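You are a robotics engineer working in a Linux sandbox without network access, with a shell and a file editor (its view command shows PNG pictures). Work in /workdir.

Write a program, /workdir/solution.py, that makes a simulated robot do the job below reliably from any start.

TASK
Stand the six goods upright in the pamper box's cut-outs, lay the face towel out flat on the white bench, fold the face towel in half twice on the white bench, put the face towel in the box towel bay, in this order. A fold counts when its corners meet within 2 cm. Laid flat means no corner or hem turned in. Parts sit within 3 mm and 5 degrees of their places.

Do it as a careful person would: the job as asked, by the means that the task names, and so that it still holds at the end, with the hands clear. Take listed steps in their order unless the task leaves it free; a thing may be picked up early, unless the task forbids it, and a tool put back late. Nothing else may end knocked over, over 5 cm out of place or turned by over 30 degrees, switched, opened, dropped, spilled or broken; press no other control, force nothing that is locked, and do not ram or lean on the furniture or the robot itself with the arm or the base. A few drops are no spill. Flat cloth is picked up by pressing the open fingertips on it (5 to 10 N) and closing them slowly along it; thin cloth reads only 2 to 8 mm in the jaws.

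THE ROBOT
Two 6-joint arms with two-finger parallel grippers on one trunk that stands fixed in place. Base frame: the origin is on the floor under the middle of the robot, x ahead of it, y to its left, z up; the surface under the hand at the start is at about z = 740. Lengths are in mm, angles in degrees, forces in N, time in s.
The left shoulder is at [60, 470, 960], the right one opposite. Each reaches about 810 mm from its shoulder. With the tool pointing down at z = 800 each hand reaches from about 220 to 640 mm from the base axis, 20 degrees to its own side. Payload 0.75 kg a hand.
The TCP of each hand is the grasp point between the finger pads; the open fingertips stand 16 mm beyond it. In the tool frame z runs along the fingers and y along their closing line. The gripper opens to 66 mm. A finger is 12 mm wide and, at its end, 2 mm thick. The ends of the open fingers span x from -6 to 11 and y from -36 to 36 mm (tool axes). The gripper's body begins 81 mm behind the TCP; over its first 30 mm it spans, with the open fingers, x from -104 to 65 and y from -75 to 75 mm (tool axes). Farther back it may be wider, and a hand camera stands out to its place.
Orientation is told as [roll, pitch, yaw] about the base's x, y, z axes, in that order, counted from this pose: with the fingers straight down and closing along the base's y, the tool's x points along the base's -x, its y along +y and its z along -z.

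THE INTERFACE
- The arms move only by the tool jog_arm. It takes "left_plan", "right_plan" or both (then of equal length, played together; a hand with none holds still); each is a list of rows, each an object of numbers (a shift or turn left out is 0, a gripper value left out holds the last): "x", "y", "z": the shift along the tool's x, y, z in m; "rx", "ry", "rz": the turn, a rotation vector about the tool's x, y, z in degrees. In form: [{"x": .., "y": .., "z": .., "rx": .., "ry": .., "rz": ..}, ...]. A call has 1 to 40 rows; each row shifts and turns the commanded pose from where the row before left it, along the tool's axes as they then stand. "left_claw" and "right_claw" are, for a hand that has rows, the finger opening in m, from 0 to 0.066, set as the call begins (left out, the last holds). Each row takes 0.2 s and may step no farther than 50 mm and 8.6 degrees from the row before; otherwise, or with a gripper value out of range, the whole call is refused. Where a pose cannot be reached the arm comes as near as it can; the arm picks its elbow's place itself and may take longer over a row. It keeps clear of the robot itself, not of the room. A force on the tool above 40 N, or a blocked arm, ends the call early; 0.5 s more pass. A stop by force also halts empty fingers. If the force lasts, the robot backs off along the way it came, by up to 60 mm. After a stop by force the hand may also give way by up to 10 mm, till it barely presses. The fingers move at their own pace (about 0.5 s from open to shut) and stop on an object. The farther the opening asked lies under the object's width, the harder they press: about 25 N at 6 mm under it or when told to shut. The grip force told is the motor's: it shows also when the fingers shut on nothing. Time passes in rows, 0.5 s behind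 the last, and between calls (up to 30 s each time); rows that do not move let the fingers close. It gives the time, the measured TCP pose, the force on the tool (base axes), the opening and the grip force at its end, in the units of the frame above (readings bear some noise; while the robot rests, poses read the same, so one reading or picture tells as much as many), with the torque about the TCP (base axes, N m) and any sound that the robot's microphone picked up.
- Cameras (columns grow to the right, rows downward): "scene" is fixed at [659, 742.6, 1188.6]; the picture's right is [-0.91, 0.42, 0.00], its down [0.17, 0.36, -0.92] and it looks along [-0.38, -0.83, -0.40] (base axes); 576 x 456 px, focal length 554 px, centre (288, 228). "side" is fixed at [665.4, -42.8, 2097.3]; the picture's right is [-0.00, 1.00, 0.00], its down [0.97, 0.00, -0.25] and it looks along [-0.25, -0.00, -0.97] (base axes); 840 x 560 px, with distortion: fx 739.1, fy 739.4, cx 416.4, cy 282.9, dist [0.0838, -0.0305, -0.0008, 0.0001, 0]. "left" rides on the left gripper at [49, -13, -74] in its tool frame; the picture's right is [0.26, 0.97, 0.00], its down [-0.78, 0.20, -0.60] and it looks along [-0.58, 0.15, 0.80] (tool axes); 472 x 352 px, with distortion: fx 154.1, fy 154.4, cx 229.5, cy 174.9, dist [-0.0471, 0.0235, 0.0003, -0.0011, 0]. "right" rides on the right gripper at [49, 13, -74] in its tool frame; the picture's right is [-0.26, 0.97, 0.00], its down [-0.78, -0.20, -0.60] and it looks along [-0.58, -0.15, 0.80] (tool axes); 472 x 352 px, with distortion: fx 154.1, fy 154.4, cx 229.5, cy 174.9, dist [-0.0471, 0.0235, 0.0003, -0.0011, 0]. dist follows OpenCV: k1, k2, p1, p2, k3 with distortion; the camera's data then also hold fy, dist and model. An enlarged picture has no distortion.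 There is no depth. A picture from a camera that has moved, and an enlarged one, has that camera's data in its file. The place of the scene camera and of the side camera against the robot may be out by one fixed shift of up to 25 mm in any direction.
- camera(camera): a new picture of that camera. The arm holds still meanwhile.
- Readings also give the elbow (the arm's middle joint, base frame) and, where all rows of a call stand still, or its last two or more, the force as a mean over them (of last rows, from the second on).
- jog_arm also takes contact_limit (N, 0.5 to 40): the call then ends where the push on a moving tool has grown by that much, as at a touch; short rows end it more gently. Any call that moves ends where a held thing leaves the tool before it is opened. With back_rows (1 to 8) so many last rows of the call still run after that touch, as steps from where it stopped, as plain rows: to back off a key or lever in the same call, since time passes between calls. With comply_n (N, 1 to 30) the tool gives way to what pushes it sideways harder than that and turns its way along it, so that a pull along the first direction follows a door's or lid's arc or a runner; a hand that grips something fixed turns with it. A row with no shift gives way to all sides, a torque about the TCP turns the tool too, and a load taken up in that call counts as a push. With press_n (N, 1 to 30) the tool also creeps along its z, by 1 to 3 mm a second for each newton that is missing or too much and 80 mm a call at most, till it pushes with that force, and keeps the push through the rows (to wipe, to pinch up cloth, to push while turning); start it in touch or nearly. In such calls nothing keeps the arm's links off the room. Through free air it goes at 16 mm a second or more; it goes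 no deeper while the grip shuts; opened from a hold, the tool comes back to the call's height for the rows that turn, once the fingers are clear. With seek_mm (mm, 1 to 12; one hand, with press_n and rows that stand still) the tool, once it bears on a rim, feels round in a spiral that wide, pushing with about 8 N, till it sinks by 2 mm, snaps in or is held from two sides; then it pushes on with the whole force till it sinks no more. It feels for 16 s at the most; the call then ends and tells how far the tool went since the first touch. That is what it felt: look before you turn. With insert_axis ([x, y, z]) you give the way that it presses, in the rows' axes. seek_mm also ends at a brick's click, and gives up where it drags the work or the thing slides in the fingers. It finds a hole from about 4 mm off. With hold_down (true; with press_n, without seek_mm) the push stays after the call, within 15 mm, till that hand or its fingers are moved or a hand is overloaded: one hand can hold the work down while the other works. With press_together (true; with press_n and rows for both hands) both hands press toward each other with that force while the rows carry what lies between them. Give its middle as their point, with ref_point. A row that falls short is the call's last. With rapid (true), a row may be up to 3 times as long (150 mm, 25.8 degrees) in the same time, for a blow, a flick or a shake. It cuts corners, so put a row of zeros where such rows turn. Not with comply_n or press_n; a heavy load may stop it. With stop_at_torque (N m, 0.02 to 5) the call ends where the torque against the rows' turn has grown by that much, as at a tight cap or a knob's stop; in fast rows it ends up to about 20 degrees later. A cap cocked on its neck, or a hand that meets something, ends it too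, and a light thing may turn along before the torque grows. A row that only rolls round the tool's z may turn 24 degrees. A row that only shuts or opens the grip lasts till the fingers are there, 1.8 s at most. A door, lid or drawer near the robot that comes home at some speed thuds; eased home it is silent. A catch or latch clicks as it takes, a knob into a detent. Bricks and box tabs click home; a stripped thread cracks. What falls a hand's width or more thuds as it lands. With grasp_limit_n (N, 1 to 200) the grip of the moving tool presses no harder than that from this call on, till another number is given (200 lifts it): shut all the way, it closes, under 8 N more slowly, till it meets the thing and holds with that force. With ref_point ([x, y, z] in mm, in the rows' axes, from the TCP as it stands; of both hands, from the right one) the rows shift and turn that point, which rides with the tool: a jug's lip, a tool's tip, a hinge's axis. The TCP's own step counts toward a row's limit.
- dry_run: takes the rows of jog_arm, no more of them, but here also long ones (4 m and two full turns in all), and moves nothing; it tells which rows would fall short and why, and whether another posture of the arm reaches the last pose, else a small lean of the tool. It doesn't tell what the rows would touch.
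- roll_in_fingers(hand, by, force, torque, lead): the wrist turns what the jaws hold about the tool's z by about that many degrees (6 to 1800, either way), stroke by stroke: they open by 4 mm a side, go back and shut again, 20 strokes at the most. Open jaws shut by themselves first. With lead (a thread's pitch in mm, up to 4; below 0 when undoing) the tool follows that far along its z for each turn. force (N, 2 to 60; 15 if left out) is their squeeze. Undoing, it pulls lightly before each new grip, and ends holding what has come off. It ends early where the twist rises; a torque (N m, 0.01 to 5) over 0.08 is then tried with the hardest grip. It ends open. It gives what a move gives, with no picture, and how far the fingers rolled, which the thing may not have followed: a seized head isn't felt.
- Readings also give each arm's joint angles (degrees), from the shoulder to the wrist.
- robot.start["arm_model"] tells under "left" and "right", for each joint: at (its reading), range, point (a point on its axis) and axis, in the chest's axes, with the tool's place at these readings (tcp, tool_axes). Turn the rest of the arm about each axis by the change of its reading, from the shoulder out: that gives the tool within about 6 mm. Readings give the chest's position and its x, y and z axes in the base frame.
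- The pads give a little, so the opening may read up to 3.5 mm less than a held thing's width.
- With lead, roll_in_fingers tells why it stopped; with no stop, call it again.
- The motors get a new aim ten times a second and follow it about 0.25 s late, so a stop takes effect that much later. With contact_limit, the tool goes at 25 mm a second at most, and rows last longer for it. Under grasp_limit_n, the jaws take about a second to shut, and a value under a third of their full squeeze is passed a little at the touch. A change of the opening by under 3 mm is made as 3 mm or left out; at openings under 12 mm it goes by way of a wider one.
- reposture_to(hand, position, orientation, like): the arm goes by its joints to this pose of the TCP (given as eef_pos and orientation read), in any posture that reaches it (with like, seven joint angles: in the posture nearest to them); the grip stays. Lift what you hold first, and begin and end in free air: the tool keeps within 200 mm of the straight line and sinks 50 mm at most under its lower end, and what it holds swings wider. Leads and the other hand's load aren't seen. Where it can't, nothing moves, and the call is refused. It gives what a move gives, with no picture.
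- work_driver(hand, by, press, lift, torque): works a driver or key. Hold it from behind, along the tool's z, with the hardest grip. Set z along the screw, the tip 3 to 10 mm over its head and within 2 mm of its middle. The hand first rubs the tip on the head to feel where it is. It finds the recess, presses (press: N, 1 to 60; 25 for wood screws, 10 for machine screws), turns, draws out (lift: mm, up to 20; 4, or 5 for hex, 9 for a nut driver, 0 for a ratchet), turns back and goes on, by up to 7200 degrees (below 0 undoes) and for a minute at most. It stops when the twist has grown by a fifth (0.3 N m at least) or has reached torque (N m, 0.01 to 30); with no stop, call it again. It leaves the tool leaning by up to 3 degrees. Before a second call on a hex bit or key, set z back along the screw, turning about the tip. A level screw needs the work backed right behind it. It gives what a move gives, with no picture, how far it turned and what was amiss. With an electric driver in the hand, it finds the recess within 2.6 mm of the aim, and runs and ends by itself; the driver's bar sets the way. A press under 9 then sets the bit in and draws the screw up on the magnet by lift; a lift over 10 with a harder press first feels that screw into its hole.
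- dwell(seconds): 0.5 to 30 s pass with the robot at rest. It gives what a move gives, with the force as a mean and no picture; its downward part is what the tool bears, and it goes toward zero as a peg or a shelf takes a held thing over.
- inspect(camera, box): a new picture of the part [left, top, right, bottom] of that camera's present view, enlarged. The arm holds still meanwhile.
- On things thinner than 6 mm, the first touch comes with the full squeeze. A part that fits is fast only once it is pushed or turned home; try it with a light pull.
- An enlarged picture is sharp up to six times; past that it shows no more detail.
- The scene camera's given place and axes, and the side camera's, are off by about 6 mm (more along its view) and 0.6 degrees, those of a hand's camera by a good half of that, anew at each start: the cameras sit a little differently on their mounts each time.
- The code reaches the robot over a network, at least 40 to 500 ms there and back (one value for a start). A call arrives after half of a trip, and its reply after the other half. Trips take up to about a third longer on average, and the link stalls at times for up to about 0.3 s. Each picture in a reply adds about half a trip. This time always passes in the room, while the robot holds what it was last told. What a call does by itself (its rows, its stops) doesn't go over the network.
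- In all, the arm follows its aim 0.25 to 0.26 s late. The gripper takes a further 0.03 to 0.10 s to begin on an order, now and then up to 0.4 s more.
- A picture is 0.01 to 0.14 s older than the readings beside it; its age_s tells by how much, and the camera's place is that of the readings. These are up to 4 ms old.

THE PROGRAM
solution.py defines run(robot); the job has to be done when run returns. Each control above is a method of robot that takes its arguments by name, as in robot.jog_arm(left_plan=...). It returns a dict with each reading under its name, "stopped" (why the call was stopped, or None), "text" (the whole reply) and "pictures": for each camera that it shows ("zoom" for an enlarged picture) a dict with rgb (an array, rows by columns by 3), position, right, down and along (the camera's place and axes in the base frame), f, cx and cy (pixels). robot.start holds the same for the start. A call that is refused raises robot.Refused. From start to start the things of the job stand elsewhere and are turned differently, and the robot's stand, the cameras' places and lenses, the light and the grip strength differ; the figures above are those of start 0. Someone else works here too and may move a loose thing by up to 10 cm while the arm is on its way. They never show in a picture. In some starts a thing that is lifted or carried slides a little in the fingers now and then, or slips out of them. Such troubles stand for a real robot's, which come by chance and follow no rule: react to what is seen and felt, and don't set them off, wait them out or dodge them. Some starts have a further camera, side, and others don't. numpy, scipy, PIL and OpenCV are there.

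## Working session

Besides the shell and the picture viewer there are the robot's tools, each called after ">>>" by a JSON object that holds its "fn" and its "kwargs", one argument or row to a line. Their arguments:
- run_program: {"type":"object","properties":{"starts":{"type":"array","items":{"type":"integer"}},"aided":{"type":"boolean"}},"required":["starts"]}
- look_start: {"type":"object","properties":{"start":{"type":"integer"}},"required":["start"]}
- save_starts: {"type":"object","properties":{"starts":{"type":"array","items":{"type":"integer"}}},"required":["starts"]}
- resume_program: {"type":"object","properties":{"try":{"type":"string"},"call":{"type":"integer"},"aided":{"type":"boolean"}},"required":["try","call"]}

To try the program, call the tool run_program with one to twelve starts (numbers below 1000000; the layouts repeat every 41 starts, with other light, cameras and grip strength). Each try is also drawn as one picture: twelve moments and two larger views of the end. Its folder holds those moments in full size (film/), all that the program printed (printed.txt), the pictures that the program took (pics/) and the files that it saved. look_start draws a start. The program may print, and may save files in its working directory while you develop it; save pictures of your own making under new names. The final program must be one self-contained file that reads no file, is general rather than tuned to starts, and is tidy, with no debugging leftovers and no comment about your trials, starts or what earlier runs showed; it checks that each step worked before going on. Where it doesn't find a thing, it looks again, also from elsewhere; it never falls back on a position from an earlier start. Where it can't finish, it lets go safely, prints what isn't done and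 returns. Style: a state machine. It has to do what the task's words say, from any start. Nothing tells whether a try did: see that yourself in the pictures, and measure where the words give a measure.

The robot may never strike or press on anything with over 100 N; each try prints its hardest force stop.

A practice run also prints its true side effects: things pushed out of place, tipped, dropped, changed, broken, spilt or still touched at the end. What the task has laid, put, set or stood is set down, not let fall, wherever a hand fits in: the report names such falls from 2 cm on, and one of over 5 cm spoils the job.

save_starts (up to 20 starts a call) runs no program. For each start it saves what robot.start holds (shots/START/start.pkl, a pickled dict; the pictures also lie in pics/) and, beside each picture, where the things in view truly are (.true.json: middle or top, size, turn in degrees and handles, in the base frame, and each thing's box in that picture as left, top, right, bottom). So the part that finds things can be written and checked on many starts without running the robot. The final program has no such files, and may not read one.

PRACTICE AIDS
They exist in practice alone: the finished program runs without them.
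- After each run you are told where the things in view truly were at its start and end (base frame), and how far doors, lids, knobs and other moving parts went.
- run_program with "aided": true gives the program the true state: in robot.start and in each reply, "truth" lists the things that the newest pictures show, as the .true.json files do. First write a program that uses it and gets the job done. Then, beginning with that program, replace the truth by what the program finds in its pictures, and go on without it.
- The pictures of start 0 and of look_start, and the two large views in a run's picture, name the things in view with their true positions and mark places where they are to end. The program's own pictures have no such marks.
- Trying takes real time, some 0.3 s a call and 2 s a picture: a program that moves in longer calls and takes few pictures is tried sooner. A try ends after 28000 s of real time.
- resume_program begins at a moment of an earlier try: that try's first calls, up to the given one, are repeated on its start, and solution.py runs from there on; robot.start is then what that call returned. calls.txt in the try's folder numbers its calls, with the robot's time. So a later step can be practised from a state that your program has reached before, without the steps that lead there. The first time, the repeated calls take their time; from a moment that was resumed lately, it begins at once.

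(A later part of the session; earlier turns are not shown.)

```bash
cd /workdir && cat src/80_towel*.py
```

```text
# ------------------------------------------------------------------ the towel

MIDLINE = 20.0
SLIPS = np.array([[15, 20, 0], [15, -20, 0], [-15, 0, 0]])


def hanging(arm, x, z, half, way, least=0):
    """The pose in which a hand holds its end of a hem that runs from left to right and is to go this way along x."""
    return arm.reaching([x, MIDLINE + arm.side * half, z], -arm.side * (90 + 45 * way), max(least, 118 - half))


def half_span(tips):
    """How far from the midline the hands can go with these tips before the cloth between them may be taut."""
    return int(np.clip(np.linalg.norm(tips[0].spot - tips[1].spot) / 2, 78, 132))


def laying_way(tips):
    """Which way along x to lay the towel down so that it keeps its upper face up."""
    return 1 if np.cross(tips[1].place - tips[0].place, toward(tips[0].inward) + toward(tips[1].inward))[2] < 0 else -1


def pair_routes(arms, tips):
    """Each hand's poses from rest to a pinch across its tip and on to hanging, or None if they can't be gone."""
    options, way = [], laying_way(tips)
    for arm, tip, other in zip(arms, tips, tips[::-1]):
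        routes, lifted = [], hanging(arm, 450, 1080, half_span(tips), way, 20 * (way < 0))
        for lean in (0, 10, -10, 20, 30):
            T = tips_at(tip.spot, tip.inward, lean, tip.inward)
            beside = shifted(T, 50 * unit(tip.place - other.place) + UP * 110)
            if off_body(T) > 15 and min(arm.ease(T), arm.ease(shifted(T, UP * 110))) > 1:
                routes.append((lean ** 2, [resting(arm), beside, shifted(T, UP * 110), T, shifted(T, UP * 90), lifted]))
        options.append(routes)
    for left, right in sorted(product(*options), key=lambda pair: pair[0][0] + pair[1][0]):
        routes = dict(zip(arms, (left[1], right[1])))
        if room_along(routes) > 8:
            return routes
    return None


def trailing(arm):
    """The poses by which a hand trails the hanging towel out across the bench, away from its own side."""
    begin, end = np.array([470, 45 + 245 * arm.side, 0]), np.array([400, 15 - 145 * arm.side, 0])
    course = [(0, 1185), (0.1, 1135), (0.3, 1040), (0.6, 900), (0.87, 785), (1, 756)]
    return [arm.reaching(begin + share * (end - begin) + UP * z, heading(end - begin)) for share, z in course]


def drag_route(arms, spot, motion):
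    """The arm that can follow a spot farthest through the steps of a motion, and its poses."""
    plans = []
    for arm, facing, lean in product(arms, range(-180, 180, 30), (0, 15, 30)):
        poses = [T @ tips_at(spot, facing, lean, facing) for T in motion]
        fine = [arm.ease_along([A, B]) > 1 and B[0, 3] > 255 for A, B in zip(poses[:1] + poses, poses)]
        count = np.minimum.accumulate(fine).sum()
        awkward = abs(wrap(facing + yaw_of(motion[3]) - arm.bearing(spot))) / 500 + arm.distance(spot) / 2000 + lean / 100
        plans.append((count - awkward, arm, poses[:count]))
    return max(plans, key=first)[1:]


def backed_off(T):
    """The poses by which the open fingers leave the cloth."""
    return [shifted(T @ pose([0, 0, -30]), UP * rise) for rise in (0, 70)]


def fold_pose(arm, corners, folds, lean, share):
    """A hand's pose on the arc from its near corner to the far one, where the fingers lean back toward the fold."""
    near, far = corners[[3, 2] if arm.side > 0 else [0, 1]]
    ahead = unit(corners[1] + corners[2] - corners[0] - corners[3])
    left = np.cross(UP, ahead)
    bite, short, inside, rise = PAR["fold"][folds][arm.name]
    lean = share * lean - (1 - share) * PAR["lean0"][folds]
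    start = near + bite * (ahead - left * arm.side) + UP * 2
    end = far - short * ahead - inside * arm.side * left + UP * rise
    place = start + (end - start) * (1 - np.cos(np.pi * share)) / 2 + UP * 75 * np.sin(np.pi * share)
    facing = heading(ahead) + arm.side * (70 * share - 125)
    slant = (22 * share + folds * (15 - 7 * share)) * toward(facing) + lean * toward(facing - 90 * arm.side)
    return tips_at(place, facing + 180 * folds, np.linalg.norm(slant), heading(slant))


def peeking(arm, corners, folds):
    """The pose at the top of the arc from which a hand sees its far corner past the fingers."""
    ahead, place = heading(corners[1] - corners[0]), apply(fold_pose(arm, corners, folds, 0, 0.5), FINGERTIPS)
    return tips_at(place, ahead + arm.side * (107 if folds else -100), 20, ahead - 68 * arm.side)


def stow_route(arm, box, bite=46):
    """How to lay the folded towel, held so far from a corner, along a diagonal of the bay: (worth, side, poses)."""
    middle, options = apply(box, BAY_MIDDLE), []
    goods = [(good, box @ good.seat) for good in GOODS]
    begin, end, hang = 79 + bite / 2, bite * 2 / 3 - 99, 220 - bite
    course = [(-0.07, 235 / hang, 0), (0, 1, 0), (0.286, 0.785, 0.3), (0.63, 0.506, 0.7), (0.88, 27 / hang, 1), (1, 14 / hang, 1)]
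    for way, side, lean in product(yaw_of(box) + np.array([45, 135]), (-90, 90), (36, 30, 24, 16)):
        places = [middle + (begin + gone * (end - begin)) * toward(way) + UP * (high * hang + lean / 2 * (tilt == 1)) for gone, high, tilt in course]
        route = [tips_at(place, way + side, lean * tilt, way) for place, (_, _, tilt) in zip(places, course)]
        ease = arm.ease_along(route + backed_off(route[-1]))
        points = apply(route[-1], hand_points(28))
        room = min(clearance(points, [(BOX, box), *goods]) * 3, points[:, 0].min() - 205)
        options.append((min(ease, room, 4) * 10 + lean + min(ease, 15) / 2 - side / 45, side, route))
    return max(options, key=first)


class Folding:
    """The states that lay the towel out, fold it and put it away. Each gives the next state."""

    def see_towel(self, count):
        """Find the towel, first where it was last; keeps its outline and gives so many close views of it."""
        for place in [self.towel_place, *([x, y, BENCH] for y in (400, 100, -200) for x in (380, 600))]:
            place = np.array(place, float)
            wide = level(Chart(place[:2] - 200, place[:2] + 201, 50).spots.reshape(-1, 2), BENCH)
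            try:
                rough = Outline(self.views_of(wide, 1, 1040), place, 420)
            except Trouble:
                continue
            if rough.area > 5000:
                break
        else:
            raise Trouble("the towel is not to be seen")
        views = []
        for more in (count, 2, 2):
            rim = rough.points[::20]
            views += self.views_of(np.vstack([rim + 25 * unit(rim - rough.middle), (rim + rough.middle)[::3] / 2]), more, 960)
            rough = self.outline = Outline(views, rough.middle, 280, doubting=0.0 if self.folds else 0.4)
            self.towel_place = rough.middle
            log("towel", rough.middle, rough.area / SIDE ** 2, rough.sure.mean(), len(views))
            if rough.sure.mean() > 0.97:
                return views
        raise Trouble("the towel's outline is not to be seen all round")

    def see_corner(self, arm, corners, k, z):
        """Where the towel's edges meet near one of its expected corners, in a new view from where the hand is."""
        corner = corners[k]
        ways = [unit(corners[other % 4] - corner) for other in (k - 1, k + 1)]
        self.views = [self.rig.look(arm, corner + level(oblong(150, 150), 0))]
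        outline = Outline(self.views, corner, 100, z)
        found = crossing(*[outline.line(corner + 15 * way, corner + 65 * way, 24) for way in ways])
        log("corner", arm.name, k, found, found - corner)
        return (found + corner) / 2 if self.folds == 1 else found

    def lower(self, holds, opening, press=0.3):
        """Set the open fingertips down at {arm: pose}."""
        rig = self.rig
        rig.travel({arm: shifted(T, UP * 50) for arm, T in holds.items()}, BENCH + 110, claws=dict.fromkeys(holds, opening))
        rig.move({arm: [shifted(T, UP * 16)] for arm, T in holds.items()}, 10)
        for arm in holds:
            arm.learn(0.7)
        rig.move({arm: [T] for arm, T in holds.items()}, 6, press=press)
        log("down", *[(arm.name, _fmt(arm.tips - apply(T, FINGERTIPS)), _fmt(arm.force)) for arm, T in holds.items()])
        if any(np.linalg.norm(arm.tips - apply(T, FINGERTIPS)) > 25 for arm, T in holds.items()):
            raise Trouble("the fingers did not get down to the towel")

    def pinch(self, holds, opening, press=0.3, sweep=0.0, relief=0.0):
        """Pinch up the cloth at {arm: pose}; with sweep the outer finger comes to the inner one, which holds the layers down."""
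        def opened(T, share):
            outward = T[:3, 1] * np.sign(T[:3, 1] @ (T[:3, 3] - self.outline.middle))
            return shifted(T, (sweep * at_height(outward, 0) + UP * abs(outward[2])) * share * opening / 2)

        self.lower({arm: opened(T, 1) for arm, T in holds.items()}, opening, press)
        log("jaws", _jaws(holds))
        for share in PAR["steps"] if sweep else (0,):
            aims = {arm: [arm.command(opened(T, share), press - relief * (share > 0.5))] * 3 for arm, T in holds.items()}
            with suppress(Stopped):
                self.rig.play(aims, dict.fromkeys(holds, opening * share))
            log("jaws", [arm.opening for arm in holds], *[_fmt(arm.tips - apply(T, FINGERTIPS)) for arm, T in holds.items()], _jaws(holds))
        log("pinched", [(arm.opening, arm.squeeze) for arm in holds], _tw())

    def check_hold(self, arms):
        if any(arm.opening < 1.5 for arm in arms):
            raise Trouble("the fingers have no hold of the towel")

    def let_go(self, arms, opening=66):
        self.way_down = None
        self.rig.grip(dict.fromkeys(arms, opening))
        self.rig.move({arm: backed_off(arm.goal) for arm in arms}, 14)
        self.rig.resync(*arms)

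    def inspect_towel(self):
        """See how the towel lies and go on from there."""
        self.look_again = self.inspect_towel
        self.looks += 1
        if self.looks > PAR["looks"]:
            return self.give_up("the towel would not lie as it should")
        self.views = self.see_towel(2 if self.folds else 4)
        if self.folds == 2:
            return self.unfold if self.spoiled or self.misshape(146, 146) > 30 else self.bring_quarter
        if self.folds == 1:
            return self.bring_half if self.misshape(SIDE, 146) < 25 else self.unfold
        self.open_side = 0.0
        return self.bring_flat if self.misshape(SIDE, SIDE) < 30 else self.choose_tips

    def misshape(self, length, width):
        """How far the towel is from a smooth oblong; keeps its corners, the open side running from corner 1 to corner 2."""
        try:
            corners = self.outline.corners()
        except Trouble:
            return np.inf
        sides = (corners + np.roll(corners, -1, 0)) / 2 - corners.mean(0)
        self.corners = corners = np.roll(corners, 1 - np.argmax(unit(sides) @ toward(self.open_side) - np.linalg.norm(sides, axis=1) / 100), 0)
        self.sides = np.linalg.norm(corners - np.roll(corners, -1, 0), axis=1)
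        gaps = np.linalg.norm(self.outline.points - corners[:, None], axis=2).min(1)
        log("shape", self.sides, gaps, self.outline.area / length / width, corners[:, :2], _tw())
        if gaps.max() > (30 if self.folds else 14) or self.outline.area < 0.85 * length * width:
            return np.inf
        log("creases", creases(self.views, corners, BENCH + 6 * 2 ** self.folds, 12 + 8 * self.folds))
        if creases(self.views, corners, BENCH + 6 * 2 ** self.folds, 12 + 8 * self.folds) > 50:
            return np.inf
        self.open_side = heading(corners[2] - corners[1]) - 90
        return abs(self.sides - [width, length, width, length]).max()

    def choose_tips(self):
        """Choose two places that are likely the ends of one hem, and bring them within reach of both hands."""
        outline, middle = self.outline, self.outline.middle
        tips = sorted(find_tips(self.views, middle), key=lambda tip: -tip.merit)[:5]
        self.tips = tips = tips + [bulge for bulge in outline.bulges() if all(bulge.gap(tip) > 25 for tip in tips)]
        log("tips", *[_fmt([*tip.place[:2], tip.inward, tip.merit]) for tip in tips], _tw())
        pairs = [*combinations(tips, 2), *[(tip, outline.hem_end(tip, side)) for tip in tips for side in (1, -1) if tip.merit > 0.25]]
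        pairs = [pair[::order] for pair in pairs for order in (1, -1) if 140 < pair[0].gap(pair[1]) < SIDE + 30]

        def worth(pair):
            tried = sum(tip.gap(other) < 20 for tip in pair for other in self.pinched)
            return sum(np.log(tip.merit) + np.linalg.norm(tip.place - middle) / 250 for tip in pair) - tried / 2

        best = (PAR["least"], None, None, None)
        for pair in sorted(pairs, key=worth, reverse=True):
            cost, shift, angle = self.way_to_lifting(pair, worth(pair) - best[0])
            best = max(best, (worth(pair) - cost, pair, shift, angle), key=first)
        _, self.pair, shift, angle = best
        if outline.area > self.widest + 0.1 * SIDE ** 2:
            self.widest, self.patience = outline.area, 2
        if self.patience <= 0 or self.dragged > 3 or not self.pair:
            return self.unfold
        log("pair", self.pair[0].place, self.pair[1].place, [tip.merit for tip in self.pair], best[0], shift, angle)
        if shift is None:
            self.pinched += self.pair
            return self.spread
        share, ends = 50 / max(abs(angle), 50), outline.points[::20] - middle
        moves = apply(upright(shift, share * angle), ends) - ends
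        self.dragged += 1
        self.drag(shift, share * angle, 0.7, ends[np.argmax(np.linalg.norm(moves, axis=1) + (moves * unit(ends)).sum(1) / 2)])
        return self.inspect_towel

    def way_to_lifting(self, pair, most):
        """How to slide the towel till the hands reach a left and a right tip, at less than this cost: (cost, shift, angle)."""
        arms, middle = self.rig.arms, self.outline.middle
        if most > 0 and pair_routes(arms, pair):
            return 0, None, None
        askew = wrap(90 - heading(pair[0].place - pair[1].place))
        for angle in (askew - np.clip(askew, -slant, slant) for slant in (35, 15)):
            cost, turned = 0.2 + 0.5 * self.dragged + abs(angle) / 100, upright(middle, angle) @ pose(-middle)
            between = apply(turned, (pair[0].place + pair[1].place) / 2)
            nearest = max(self.front + 15, 215) + between[0] - apply(turned, self.outline.points)[:, 0].min()
            shifts = [np.array([x, y, BENCH]) - between for x in np.arange(max(nearest, 320), 541, 30) for y in (-50, 0, 50)]
            for shift in sorted(shifts, key=np.linalg.norm):
                if cost < most and all(pair_routes(arms, [tip.moved(shifted(turned, shift + slip)) for tip in pair]) for slip in SLIPS):
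                    return cost, shift, angle
        return np.inf, None, None

    def drag(self, shift, angle=0.0, lead=0.7, way=None):
        """Slide and turn the towel as far as one hand can, pressing it toward its leading side or the given way."""
        rig, middle = self.rig, self.outline.middle
        ahead, way = self.outline.points - middle, unit(shift if way is None else way)
        leading = ahead[np.argmax(ahead @ way - 2 * abs(np.cross(way, ahead)[:, 2]))]
        shift = shift + 4 * unit(shift)
        motion = [upright(middle + share * shift, share * angle) @ pose(-middle) for share in np.linspace(0, 1, 7)]
        for spot in middle + [lead * leading, lead * leading / 2, 0 * leading, 0.7 * ahead[ahead[:, 0].argmin()]]:
            arm, poses = drag_route(rig.arms, np.maximum(spot, [262, -np.inf, 0]), motion)
            if len(poses) > 1:
                break
        else:
            raise Trouble("the towel is out of reach")
        self.touch(arm, poses[0], 66)
        height = UP * (arm.tips[2] - BENCH)
        rig.move({arm: [shifted(T, height) for T in poses[1:]]}, 15, press=0.4)
        log("dragged", arm.name, len(poses), arm.tips - apply(poses[-1], FINGERTIPS), arm.force, _jaws([arm]), _err(toward(0)))
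        rig.shift(arm, UP * 80, 14)
        self.towel_place = apply(motion[len(poses) - 1], middle)
        self.open_side += yaw_of(motion[len(poses) - 1])

    def touch(self, arm, T, opening):
        """Come down toward a pose on the towel's ground till the open fingertips bear on the cloth."""
        self.rest(*[other for other in self.rig.arms if other is not arm])
        self.lower({arm: shifted(T, UP * 42)}, opening, 0.5)
        while arm.goal[2, 3] - arm.now[2, 3] > 1 and arm.goal[2, 3] > T[2, 3] + 2:
            self.rig.shift(arm, -UP * 5, 5, press=0.5)
        log("touch", arm.tips[2] - BENCH, arm.force, _jaws([arm]))

    def unfold(self):
        """Lift the top layer by a tip till the towel hangs open, and trail it out to begin anew."""
        rig, outline = self.rig, self.outline
        if self.folds:
            way = toward(self.open_side - 45)
            self.tips = [Tip(outline.points[np.argmax(outline.points @ way)], heading(-way), 1.0)]
        plans = []
        for tip, arm, more, aside, lean in product(self.tips, rig.arms, (10, 22, 40), range(0, 360, 30), (0, 15, 30)):
            spot, facing = floor_at(self.box, tip.spot + more * toward(tip.inward)), tip.inward + 180 + aside
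            T = tips_at(spot, facing, lean * np.sign(toward(facing) @ (spot - arm.shoulder)), facing)
            if off_body(T) > 15 and arm.ease_along([T, shifted(T, UP * 100)]) > 1:
                tried = sum(tip.gap(other) < 20 for other in self.pinched)
                plans.append((np.log(tip.merit) - tried - more / 30 - abs(wrap(aside)) / 200 - lean / 50, arm, T, tip))
        plans = [plan for plan in plans if clearance(apply(shifted(plan[2], UP * 12), hand_points(50)), self.obstacles()) > 4]
        if not plans and self.stowed:
            return self.return_box
        if not plans:
            self.drag(np.array([max(self.front + 150, 420), MIDLINE, BENCH]) - outline.middle)
            return self.inspect_towel
        _, arm, T, tip = max(plans, key=first)
        self.pinched.append(tip)
        log("single", arm.name, tip.place, tip.merit, T)
        for opening in (40 if outline.area < 0.7 * SIDE ** 2 else 50, 50):
            self.touch(arm, T, opening)
            rig.grip({arm: 0})
            log("unfold", arm.opening, _tw())
            if arm.opening > 2.2:
                break
        self.check_hold([arm])
        course = trailing(arm)
        self.folds, self.stowed, self.spoiled, self.look_again = 0, False, False, self.inspect_towel
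        self.pinched, self.widest, self.dragged = [], 0.0, 0
        self.towel_place, self.way_down = np.array([440, 20, BENCH]), {arm: course}
        above = arm.reaching(at_height(arm.tips + course[0][:3, 3], 2200) / 2, yaw_of(T) + 180)
        rig.move({arm: [shifted(arm.goal, UP * 100), above, *course]}, 18)
        self.let_go([arm])
        log("laid", _snap("laid"))
        return self.inspect_towel

    def spread(self):
        """Lift the towel by two tips, draw it taut between them and lay it down, trailing it over the bench."""
        rig, routes = self.rig, pair_routes(self.rig.arms, self.pair)
        way, half, near = laying_way(self.pair), half_span(self.pair), max(self.front + 5, 275)
        begin, end = (665, near + 30) if way < 0 else (near - 20, near + SIDE + 5)

        def laying():
            course = [(0, 1025), (0.11, 998), (0.29, 940), (0.58, 845), (0.87, 767), (1, 752)]
            return {arm: [hanging(arm, begin + share * (end - begin), z, half, way) for share, z in course] for arm in rig.arms}

        self.rest()
        rig.move({arm: route[1:3] for arm, route in routes.items()}, claws=dict.fromkeys(rig.arms, 50))
        self.pinch({arm: route[3] for arm, route in routes.items()}, 50)
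        self.check_hold(rig.arms)
        self.towel_place, self.way_down = np.array([near + SIDE / 2, MIDLINE, BENCH]), laying()
        self.pinched, self.ironed, self.dragged = [], 0, 0
        rig.move({arm: route[4:5] for arm, route in routes.items()}, 15)
        rig.move({arm: route[5:] for arm, route in routes.items()}, 20)
        for half in range(half, 181, 6):
            rig.move({arm: [hanging(arm, begin, 1050, half, way)] for arm in rig.arms}, 20)
            log("hang", half, rig.left.tips - rig.right.tips, [arm.opening for arm in rig.arms], _tw())
            if 2 * half - (rig.left.tips - rig.right.tips)[1] > 11:
                break
        self.patience -= 2 if any(arm.opening > 5.7 for arm in rig.arms) else 1
        rig.move(laying(), 20)
        log("lying", way, rig.left.tips, rig.right.tips)
        self.let_go(rig.arms)
        log("laid", _snap("laid"))
        return self.inspect_towel

    def can_fold(self, corners):
        """Whether both hands reach these corners; keeps how far they can lean back at the far ones."""
        near = corners[:, 0].min() - max(self.front, 258)
        for self.lean in (32, 24, 16, 8, 0) if near < 22 else (32, 24):
            if all(arm.ease(fold_pose(arm, corners, self.folds, self.lean, share)) > 1 for arm in self.rig.arms for share in (0, 0.5, 1)):
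                return near > -6
        return False

    def way_to_folding(self):
        return np.array([max(self.front, 258) + 10 - self.corners[:, 0].min(), MIDLINE - self.corners[:, 1].mean(), 0])

    def bring_flat(self):
        """Draw the last waves out of the towel, and bring it to where both hands can fold it."""
        flat = self.sides.min() > SIDE - 14 and self.outline.area > 0.95 * SIDE ** 2
        if flat and self.can_fold(self.corners):
            return self.fold
        self.ironed += 1
        if abs(self.open_side) > 15 or self.ironed > 3:
            return self.choose_tips
        shift = self.way_to_folding()
        if not flat:
            way = toward(self.open_side + 90 * (self.sides.argmin() % 2))
            shift = way * (SIDE + 8 - self.sides.min()) * (1 if shift @ way > 12 else -1)
        self.drag(shift)
        return self.inspect_towel

    def bring_half(self):
        """Turn the halved towel's open side to the right, and bring it to where both hands can fold it."""
        angle, corners = wrap(-90 - self.open_side), np.roll(self.corners, -1, 0)
        if abs(angle) > 10:
            shift = np.array([max(self.front, 258) + 165, MIDLINE, BENCH]) - corners.mean(0)
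            ends = [100 * toward(self.open_side + side) for side in (90, -90)]
            self.drag(shift, angle, PAR["lead"], max(ends, key=lambda end: np.linalg.norm(apply(upright(shift, angle), end) - end)))
        elif self.can_fold(corners):
            self.corners = corners
            return self.fold
        else:
            self.drag(self.way_to_folding(), angle / 2, 0.4)
        return self.inspect_towel

    def fold(self):
        """Carry the two near corners over to the far ones."""
        rig, corners, edges = self.rig, self.corners.copy(), BENCH + 3 + 4 * self.folds
        ahead = heading(corners[1] - corners[0])

        def arc(*tenths):
            return {arm: [fold_pose(arm, corners, self.folds, self.lean, k / 10) for k in tenths] for arm in rig.arms}

        self.rest()
        rig.move({arm: [shifted(T, [0, 120 * arm.side, 180]), shifted(T, UP * 90)] for arm, (T,) in arc(0).items()}, claws=dict.fromkeys(rig.arms, 66))
        corners[[3, 0]] = [self.see_corner(arm, self.corners, k, edges) for arm, k in zip(rig.arms, (3, 0))]
        log("before", self.folds, _err(toward(ahead - 90)))
        self.pinch({arm: T for arm, (T,) in arc(0).items()}, PAR["wide"][self.folds], 0.3, PAR["sweep"][self.folds], PAR["relief"])
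        self.check_hold(rig.arms)
        log("bite", *[_fmt((arm.tips - corners[k]) @ about(2, ahead)[:3, :2]) for arm, k in zip(rig.arms, (3, 0))])
        self.way_down = arc(4, 2, 0)
        rig.move({arm: [*route, peeking(arm, corners, self.folds)] for arm, route in arc(1, 2, 3).items()}, 20)
        self.check_hold(rig.arms)
        log("peek", *[_fmt(arm.now[:3, 3] - arm.goal[:3, 3]) for arm in rig.arms], [arm.opening for arm in rig.arms], _jaws(rig.arms))
        rig.correct(rig.arms, 8)
        corners[[2, 1]] = [self.see_corner(arm, self.corners, k, edges) for arm, k in zip(rig.arms, (2, 1))]
        rig.move(arc(7, 8, 9, 10), 14)
        log("jaws", _jaws(rig.arms))
        log("over", *[_fmt((arm.tips - corners[k]) @ about(2, ahead)[:3, :3]) for arm, k in zip(rig.arms, (2, 1))], _snap("over"))
        self.check_hold(rig.arms)
        self.folds += 1
        self.open_side, self.towel_place = ahead, corners.mean(0) + toward(ahead) * SIDE / 4
        self.let_go(rig.arms, PAR["open1"])
        log(f"fold{self.folds}", self.lean, _snap(f"fold{self.folds}"), _err(toward(ahead)))
        return self.inspect_towel

    def bring_quarter(self):
        """Bring the folded towel to where the right hand can lift it by its open corner."""
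        shift = np.array([max(self.front + 105, 380), -60, BENCH]) - self.corners.mean(0)
        angle = wrap(-50 - stow_route(self.rig.right, self.box)[1] / 6 - self.open_side)
        if np.linalg.norm(shift) < 40 and abs(angle) < 15:
            return self.inspect_corners
        self.drag(shift, np.clip(angle, -35, 35), 0)
        return self.inspect_towel

    def inspect_corners(self):
        """See from close by that the four corners meet; if they don't, begin anew."""
        arm, inward = self.rig.right, heading(self.corners[3] - self.corners[1])
        self.find_box()
        log("extra", _corner_views(self, self.corners[1], inward))
        facing = inward + stow_route(arm, self.box, self.bite)[1]
        self.rig.travel({arm: tips_at(self.corners[1] + 10 * toward(inward) + UP * 100, facing, 14, inward)}, HIGH, 40, {arm: 66})
        self.corners[1] = self.see_corner(arm, self.corners, 1, BENCH + 9)
        log("before stow", _err(toward(inward)))
        return self.stow if self.corners_meet(self.views[0], self.corners[1], inward) else self.unfold

    def corners_meet(self, view, corner, inward):
        gap = corner_gap(view, corner, inward)
        log("gap", gap, _err(toward(inward)))
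        self.loosely_folded = gap > 20
        return gap < PAR["gap"] or self.looks > PAR["looks"] - 30

    def holds_layers(self, least):
        """Whether the right hand's fingers stand as far apart, and press as hard, as all four layers make them."""
        if self.rig.right.opening > least and self.rig.right.squeeze > 14 or self.bite > 75:
            return True
        self.bite += 5
        return False

    def stow(self):
        """Lift the folded towel by its open corner and lay it into the bay along a diagonal."""
        rig, arm, bite = self.rig, self.rig.right, min(self.bite, 58)
        _, side, route = stow_route(arm, self.box, bite)
        inward = heading(self.corners[3] - self.corners[1])

        def held(along, rise, lean):
            return tips_at(self.corners[1] + (bite + along) * toward(inward) + UP * rise, inward + side, lean, inward)

        self.pinch({arm: held(0, 2, 20)}, bite + 8, 0.6, 1)
        self.check_hold([arm])
        if not self.holds_layers(7.7):
            raise Trouble("the fingers did not get all four layers")
        self.way_down, self.spoiled = {arm: [held(70, 160, 0), held(40, 90, 14), held(0, 15, 20)]}, True
        rig.move({arm: [held(50, 100, 14), held(70, 230, 0)]}, 15)
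        log("lifted", arm.opening, arm.squeeze, _err(toward(0)))
        if not self.holds_layers(7.15):
            raise Trouble("a layer slipped out of the fingers")
        log("route", side, min(map(arm.ease, route)), 180 - lean_of(route[-1]), _tw())
        rig.move({arm: route[:1]}, 25)
        self.check_hold([arm])
        rig.correct([arm], 8)
        self.way_down, self.look_again = {arm: route[-2:]}, self.inspect_bay
        self.open_side = heading(route[-1][:3, 3] - route[0][:3, 3]) + 45
        rig.move({arm: route[1:]}, 12)
        log("released", arm.opening, arm.squeeze, _tw())
        self.spoiled = not self.holds_layers(6.9)
        self.let_go([arm], max(28, arm.opening + 19))
        self.rest(arm)
        log("stowed", _snap("stowed"), _err(toward(0)))
        return self.inspect_bay

    def inspect_bay(self):
        """See that the towel lies folded inside the bay; if it doesn't, begin anew."""
        arm = self.rig.right
        self.find_box()
        self.views = self.views_of(apply(self.box, level(oblong(220, 220), 20) + BAY_MIDDLE), 3, 960, [arm])
        self.outline = Outline(self.views, apply(self.box, BAY_MIDDLE), 170, BENCH + 22, -1.05)
        reach = abs(apply(inverse(self.box), self.outline.points) - BAY_MIDDLE)[:, :2].max()
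        log("bay", reach)
        self.stowed = reach < 102
        self.loosely_folded = self.spoiled or not self.stowed or self.misshape(150, 150) > 25
        if self.loosely_folded:
            return self.unfold if self.looks < PAR["looks"] - 30 else self.return_box
        corner, inward = self.corners[1] + UP * 4, heading(self.corners[3] - self.corners[1])
        log("extra", _corner_views(self, corner, inward))
        self.rig.travel({arm: self.view_of(arm, corner + 45 * toward(arm.bearing(corner)), 900)}, HIGH)
        view = self.rig.look(arm, corner + level(oblong(130, 130), 20))
        return self.return_box if self.corners_meet(view, corner, inward) else self.unfold
```

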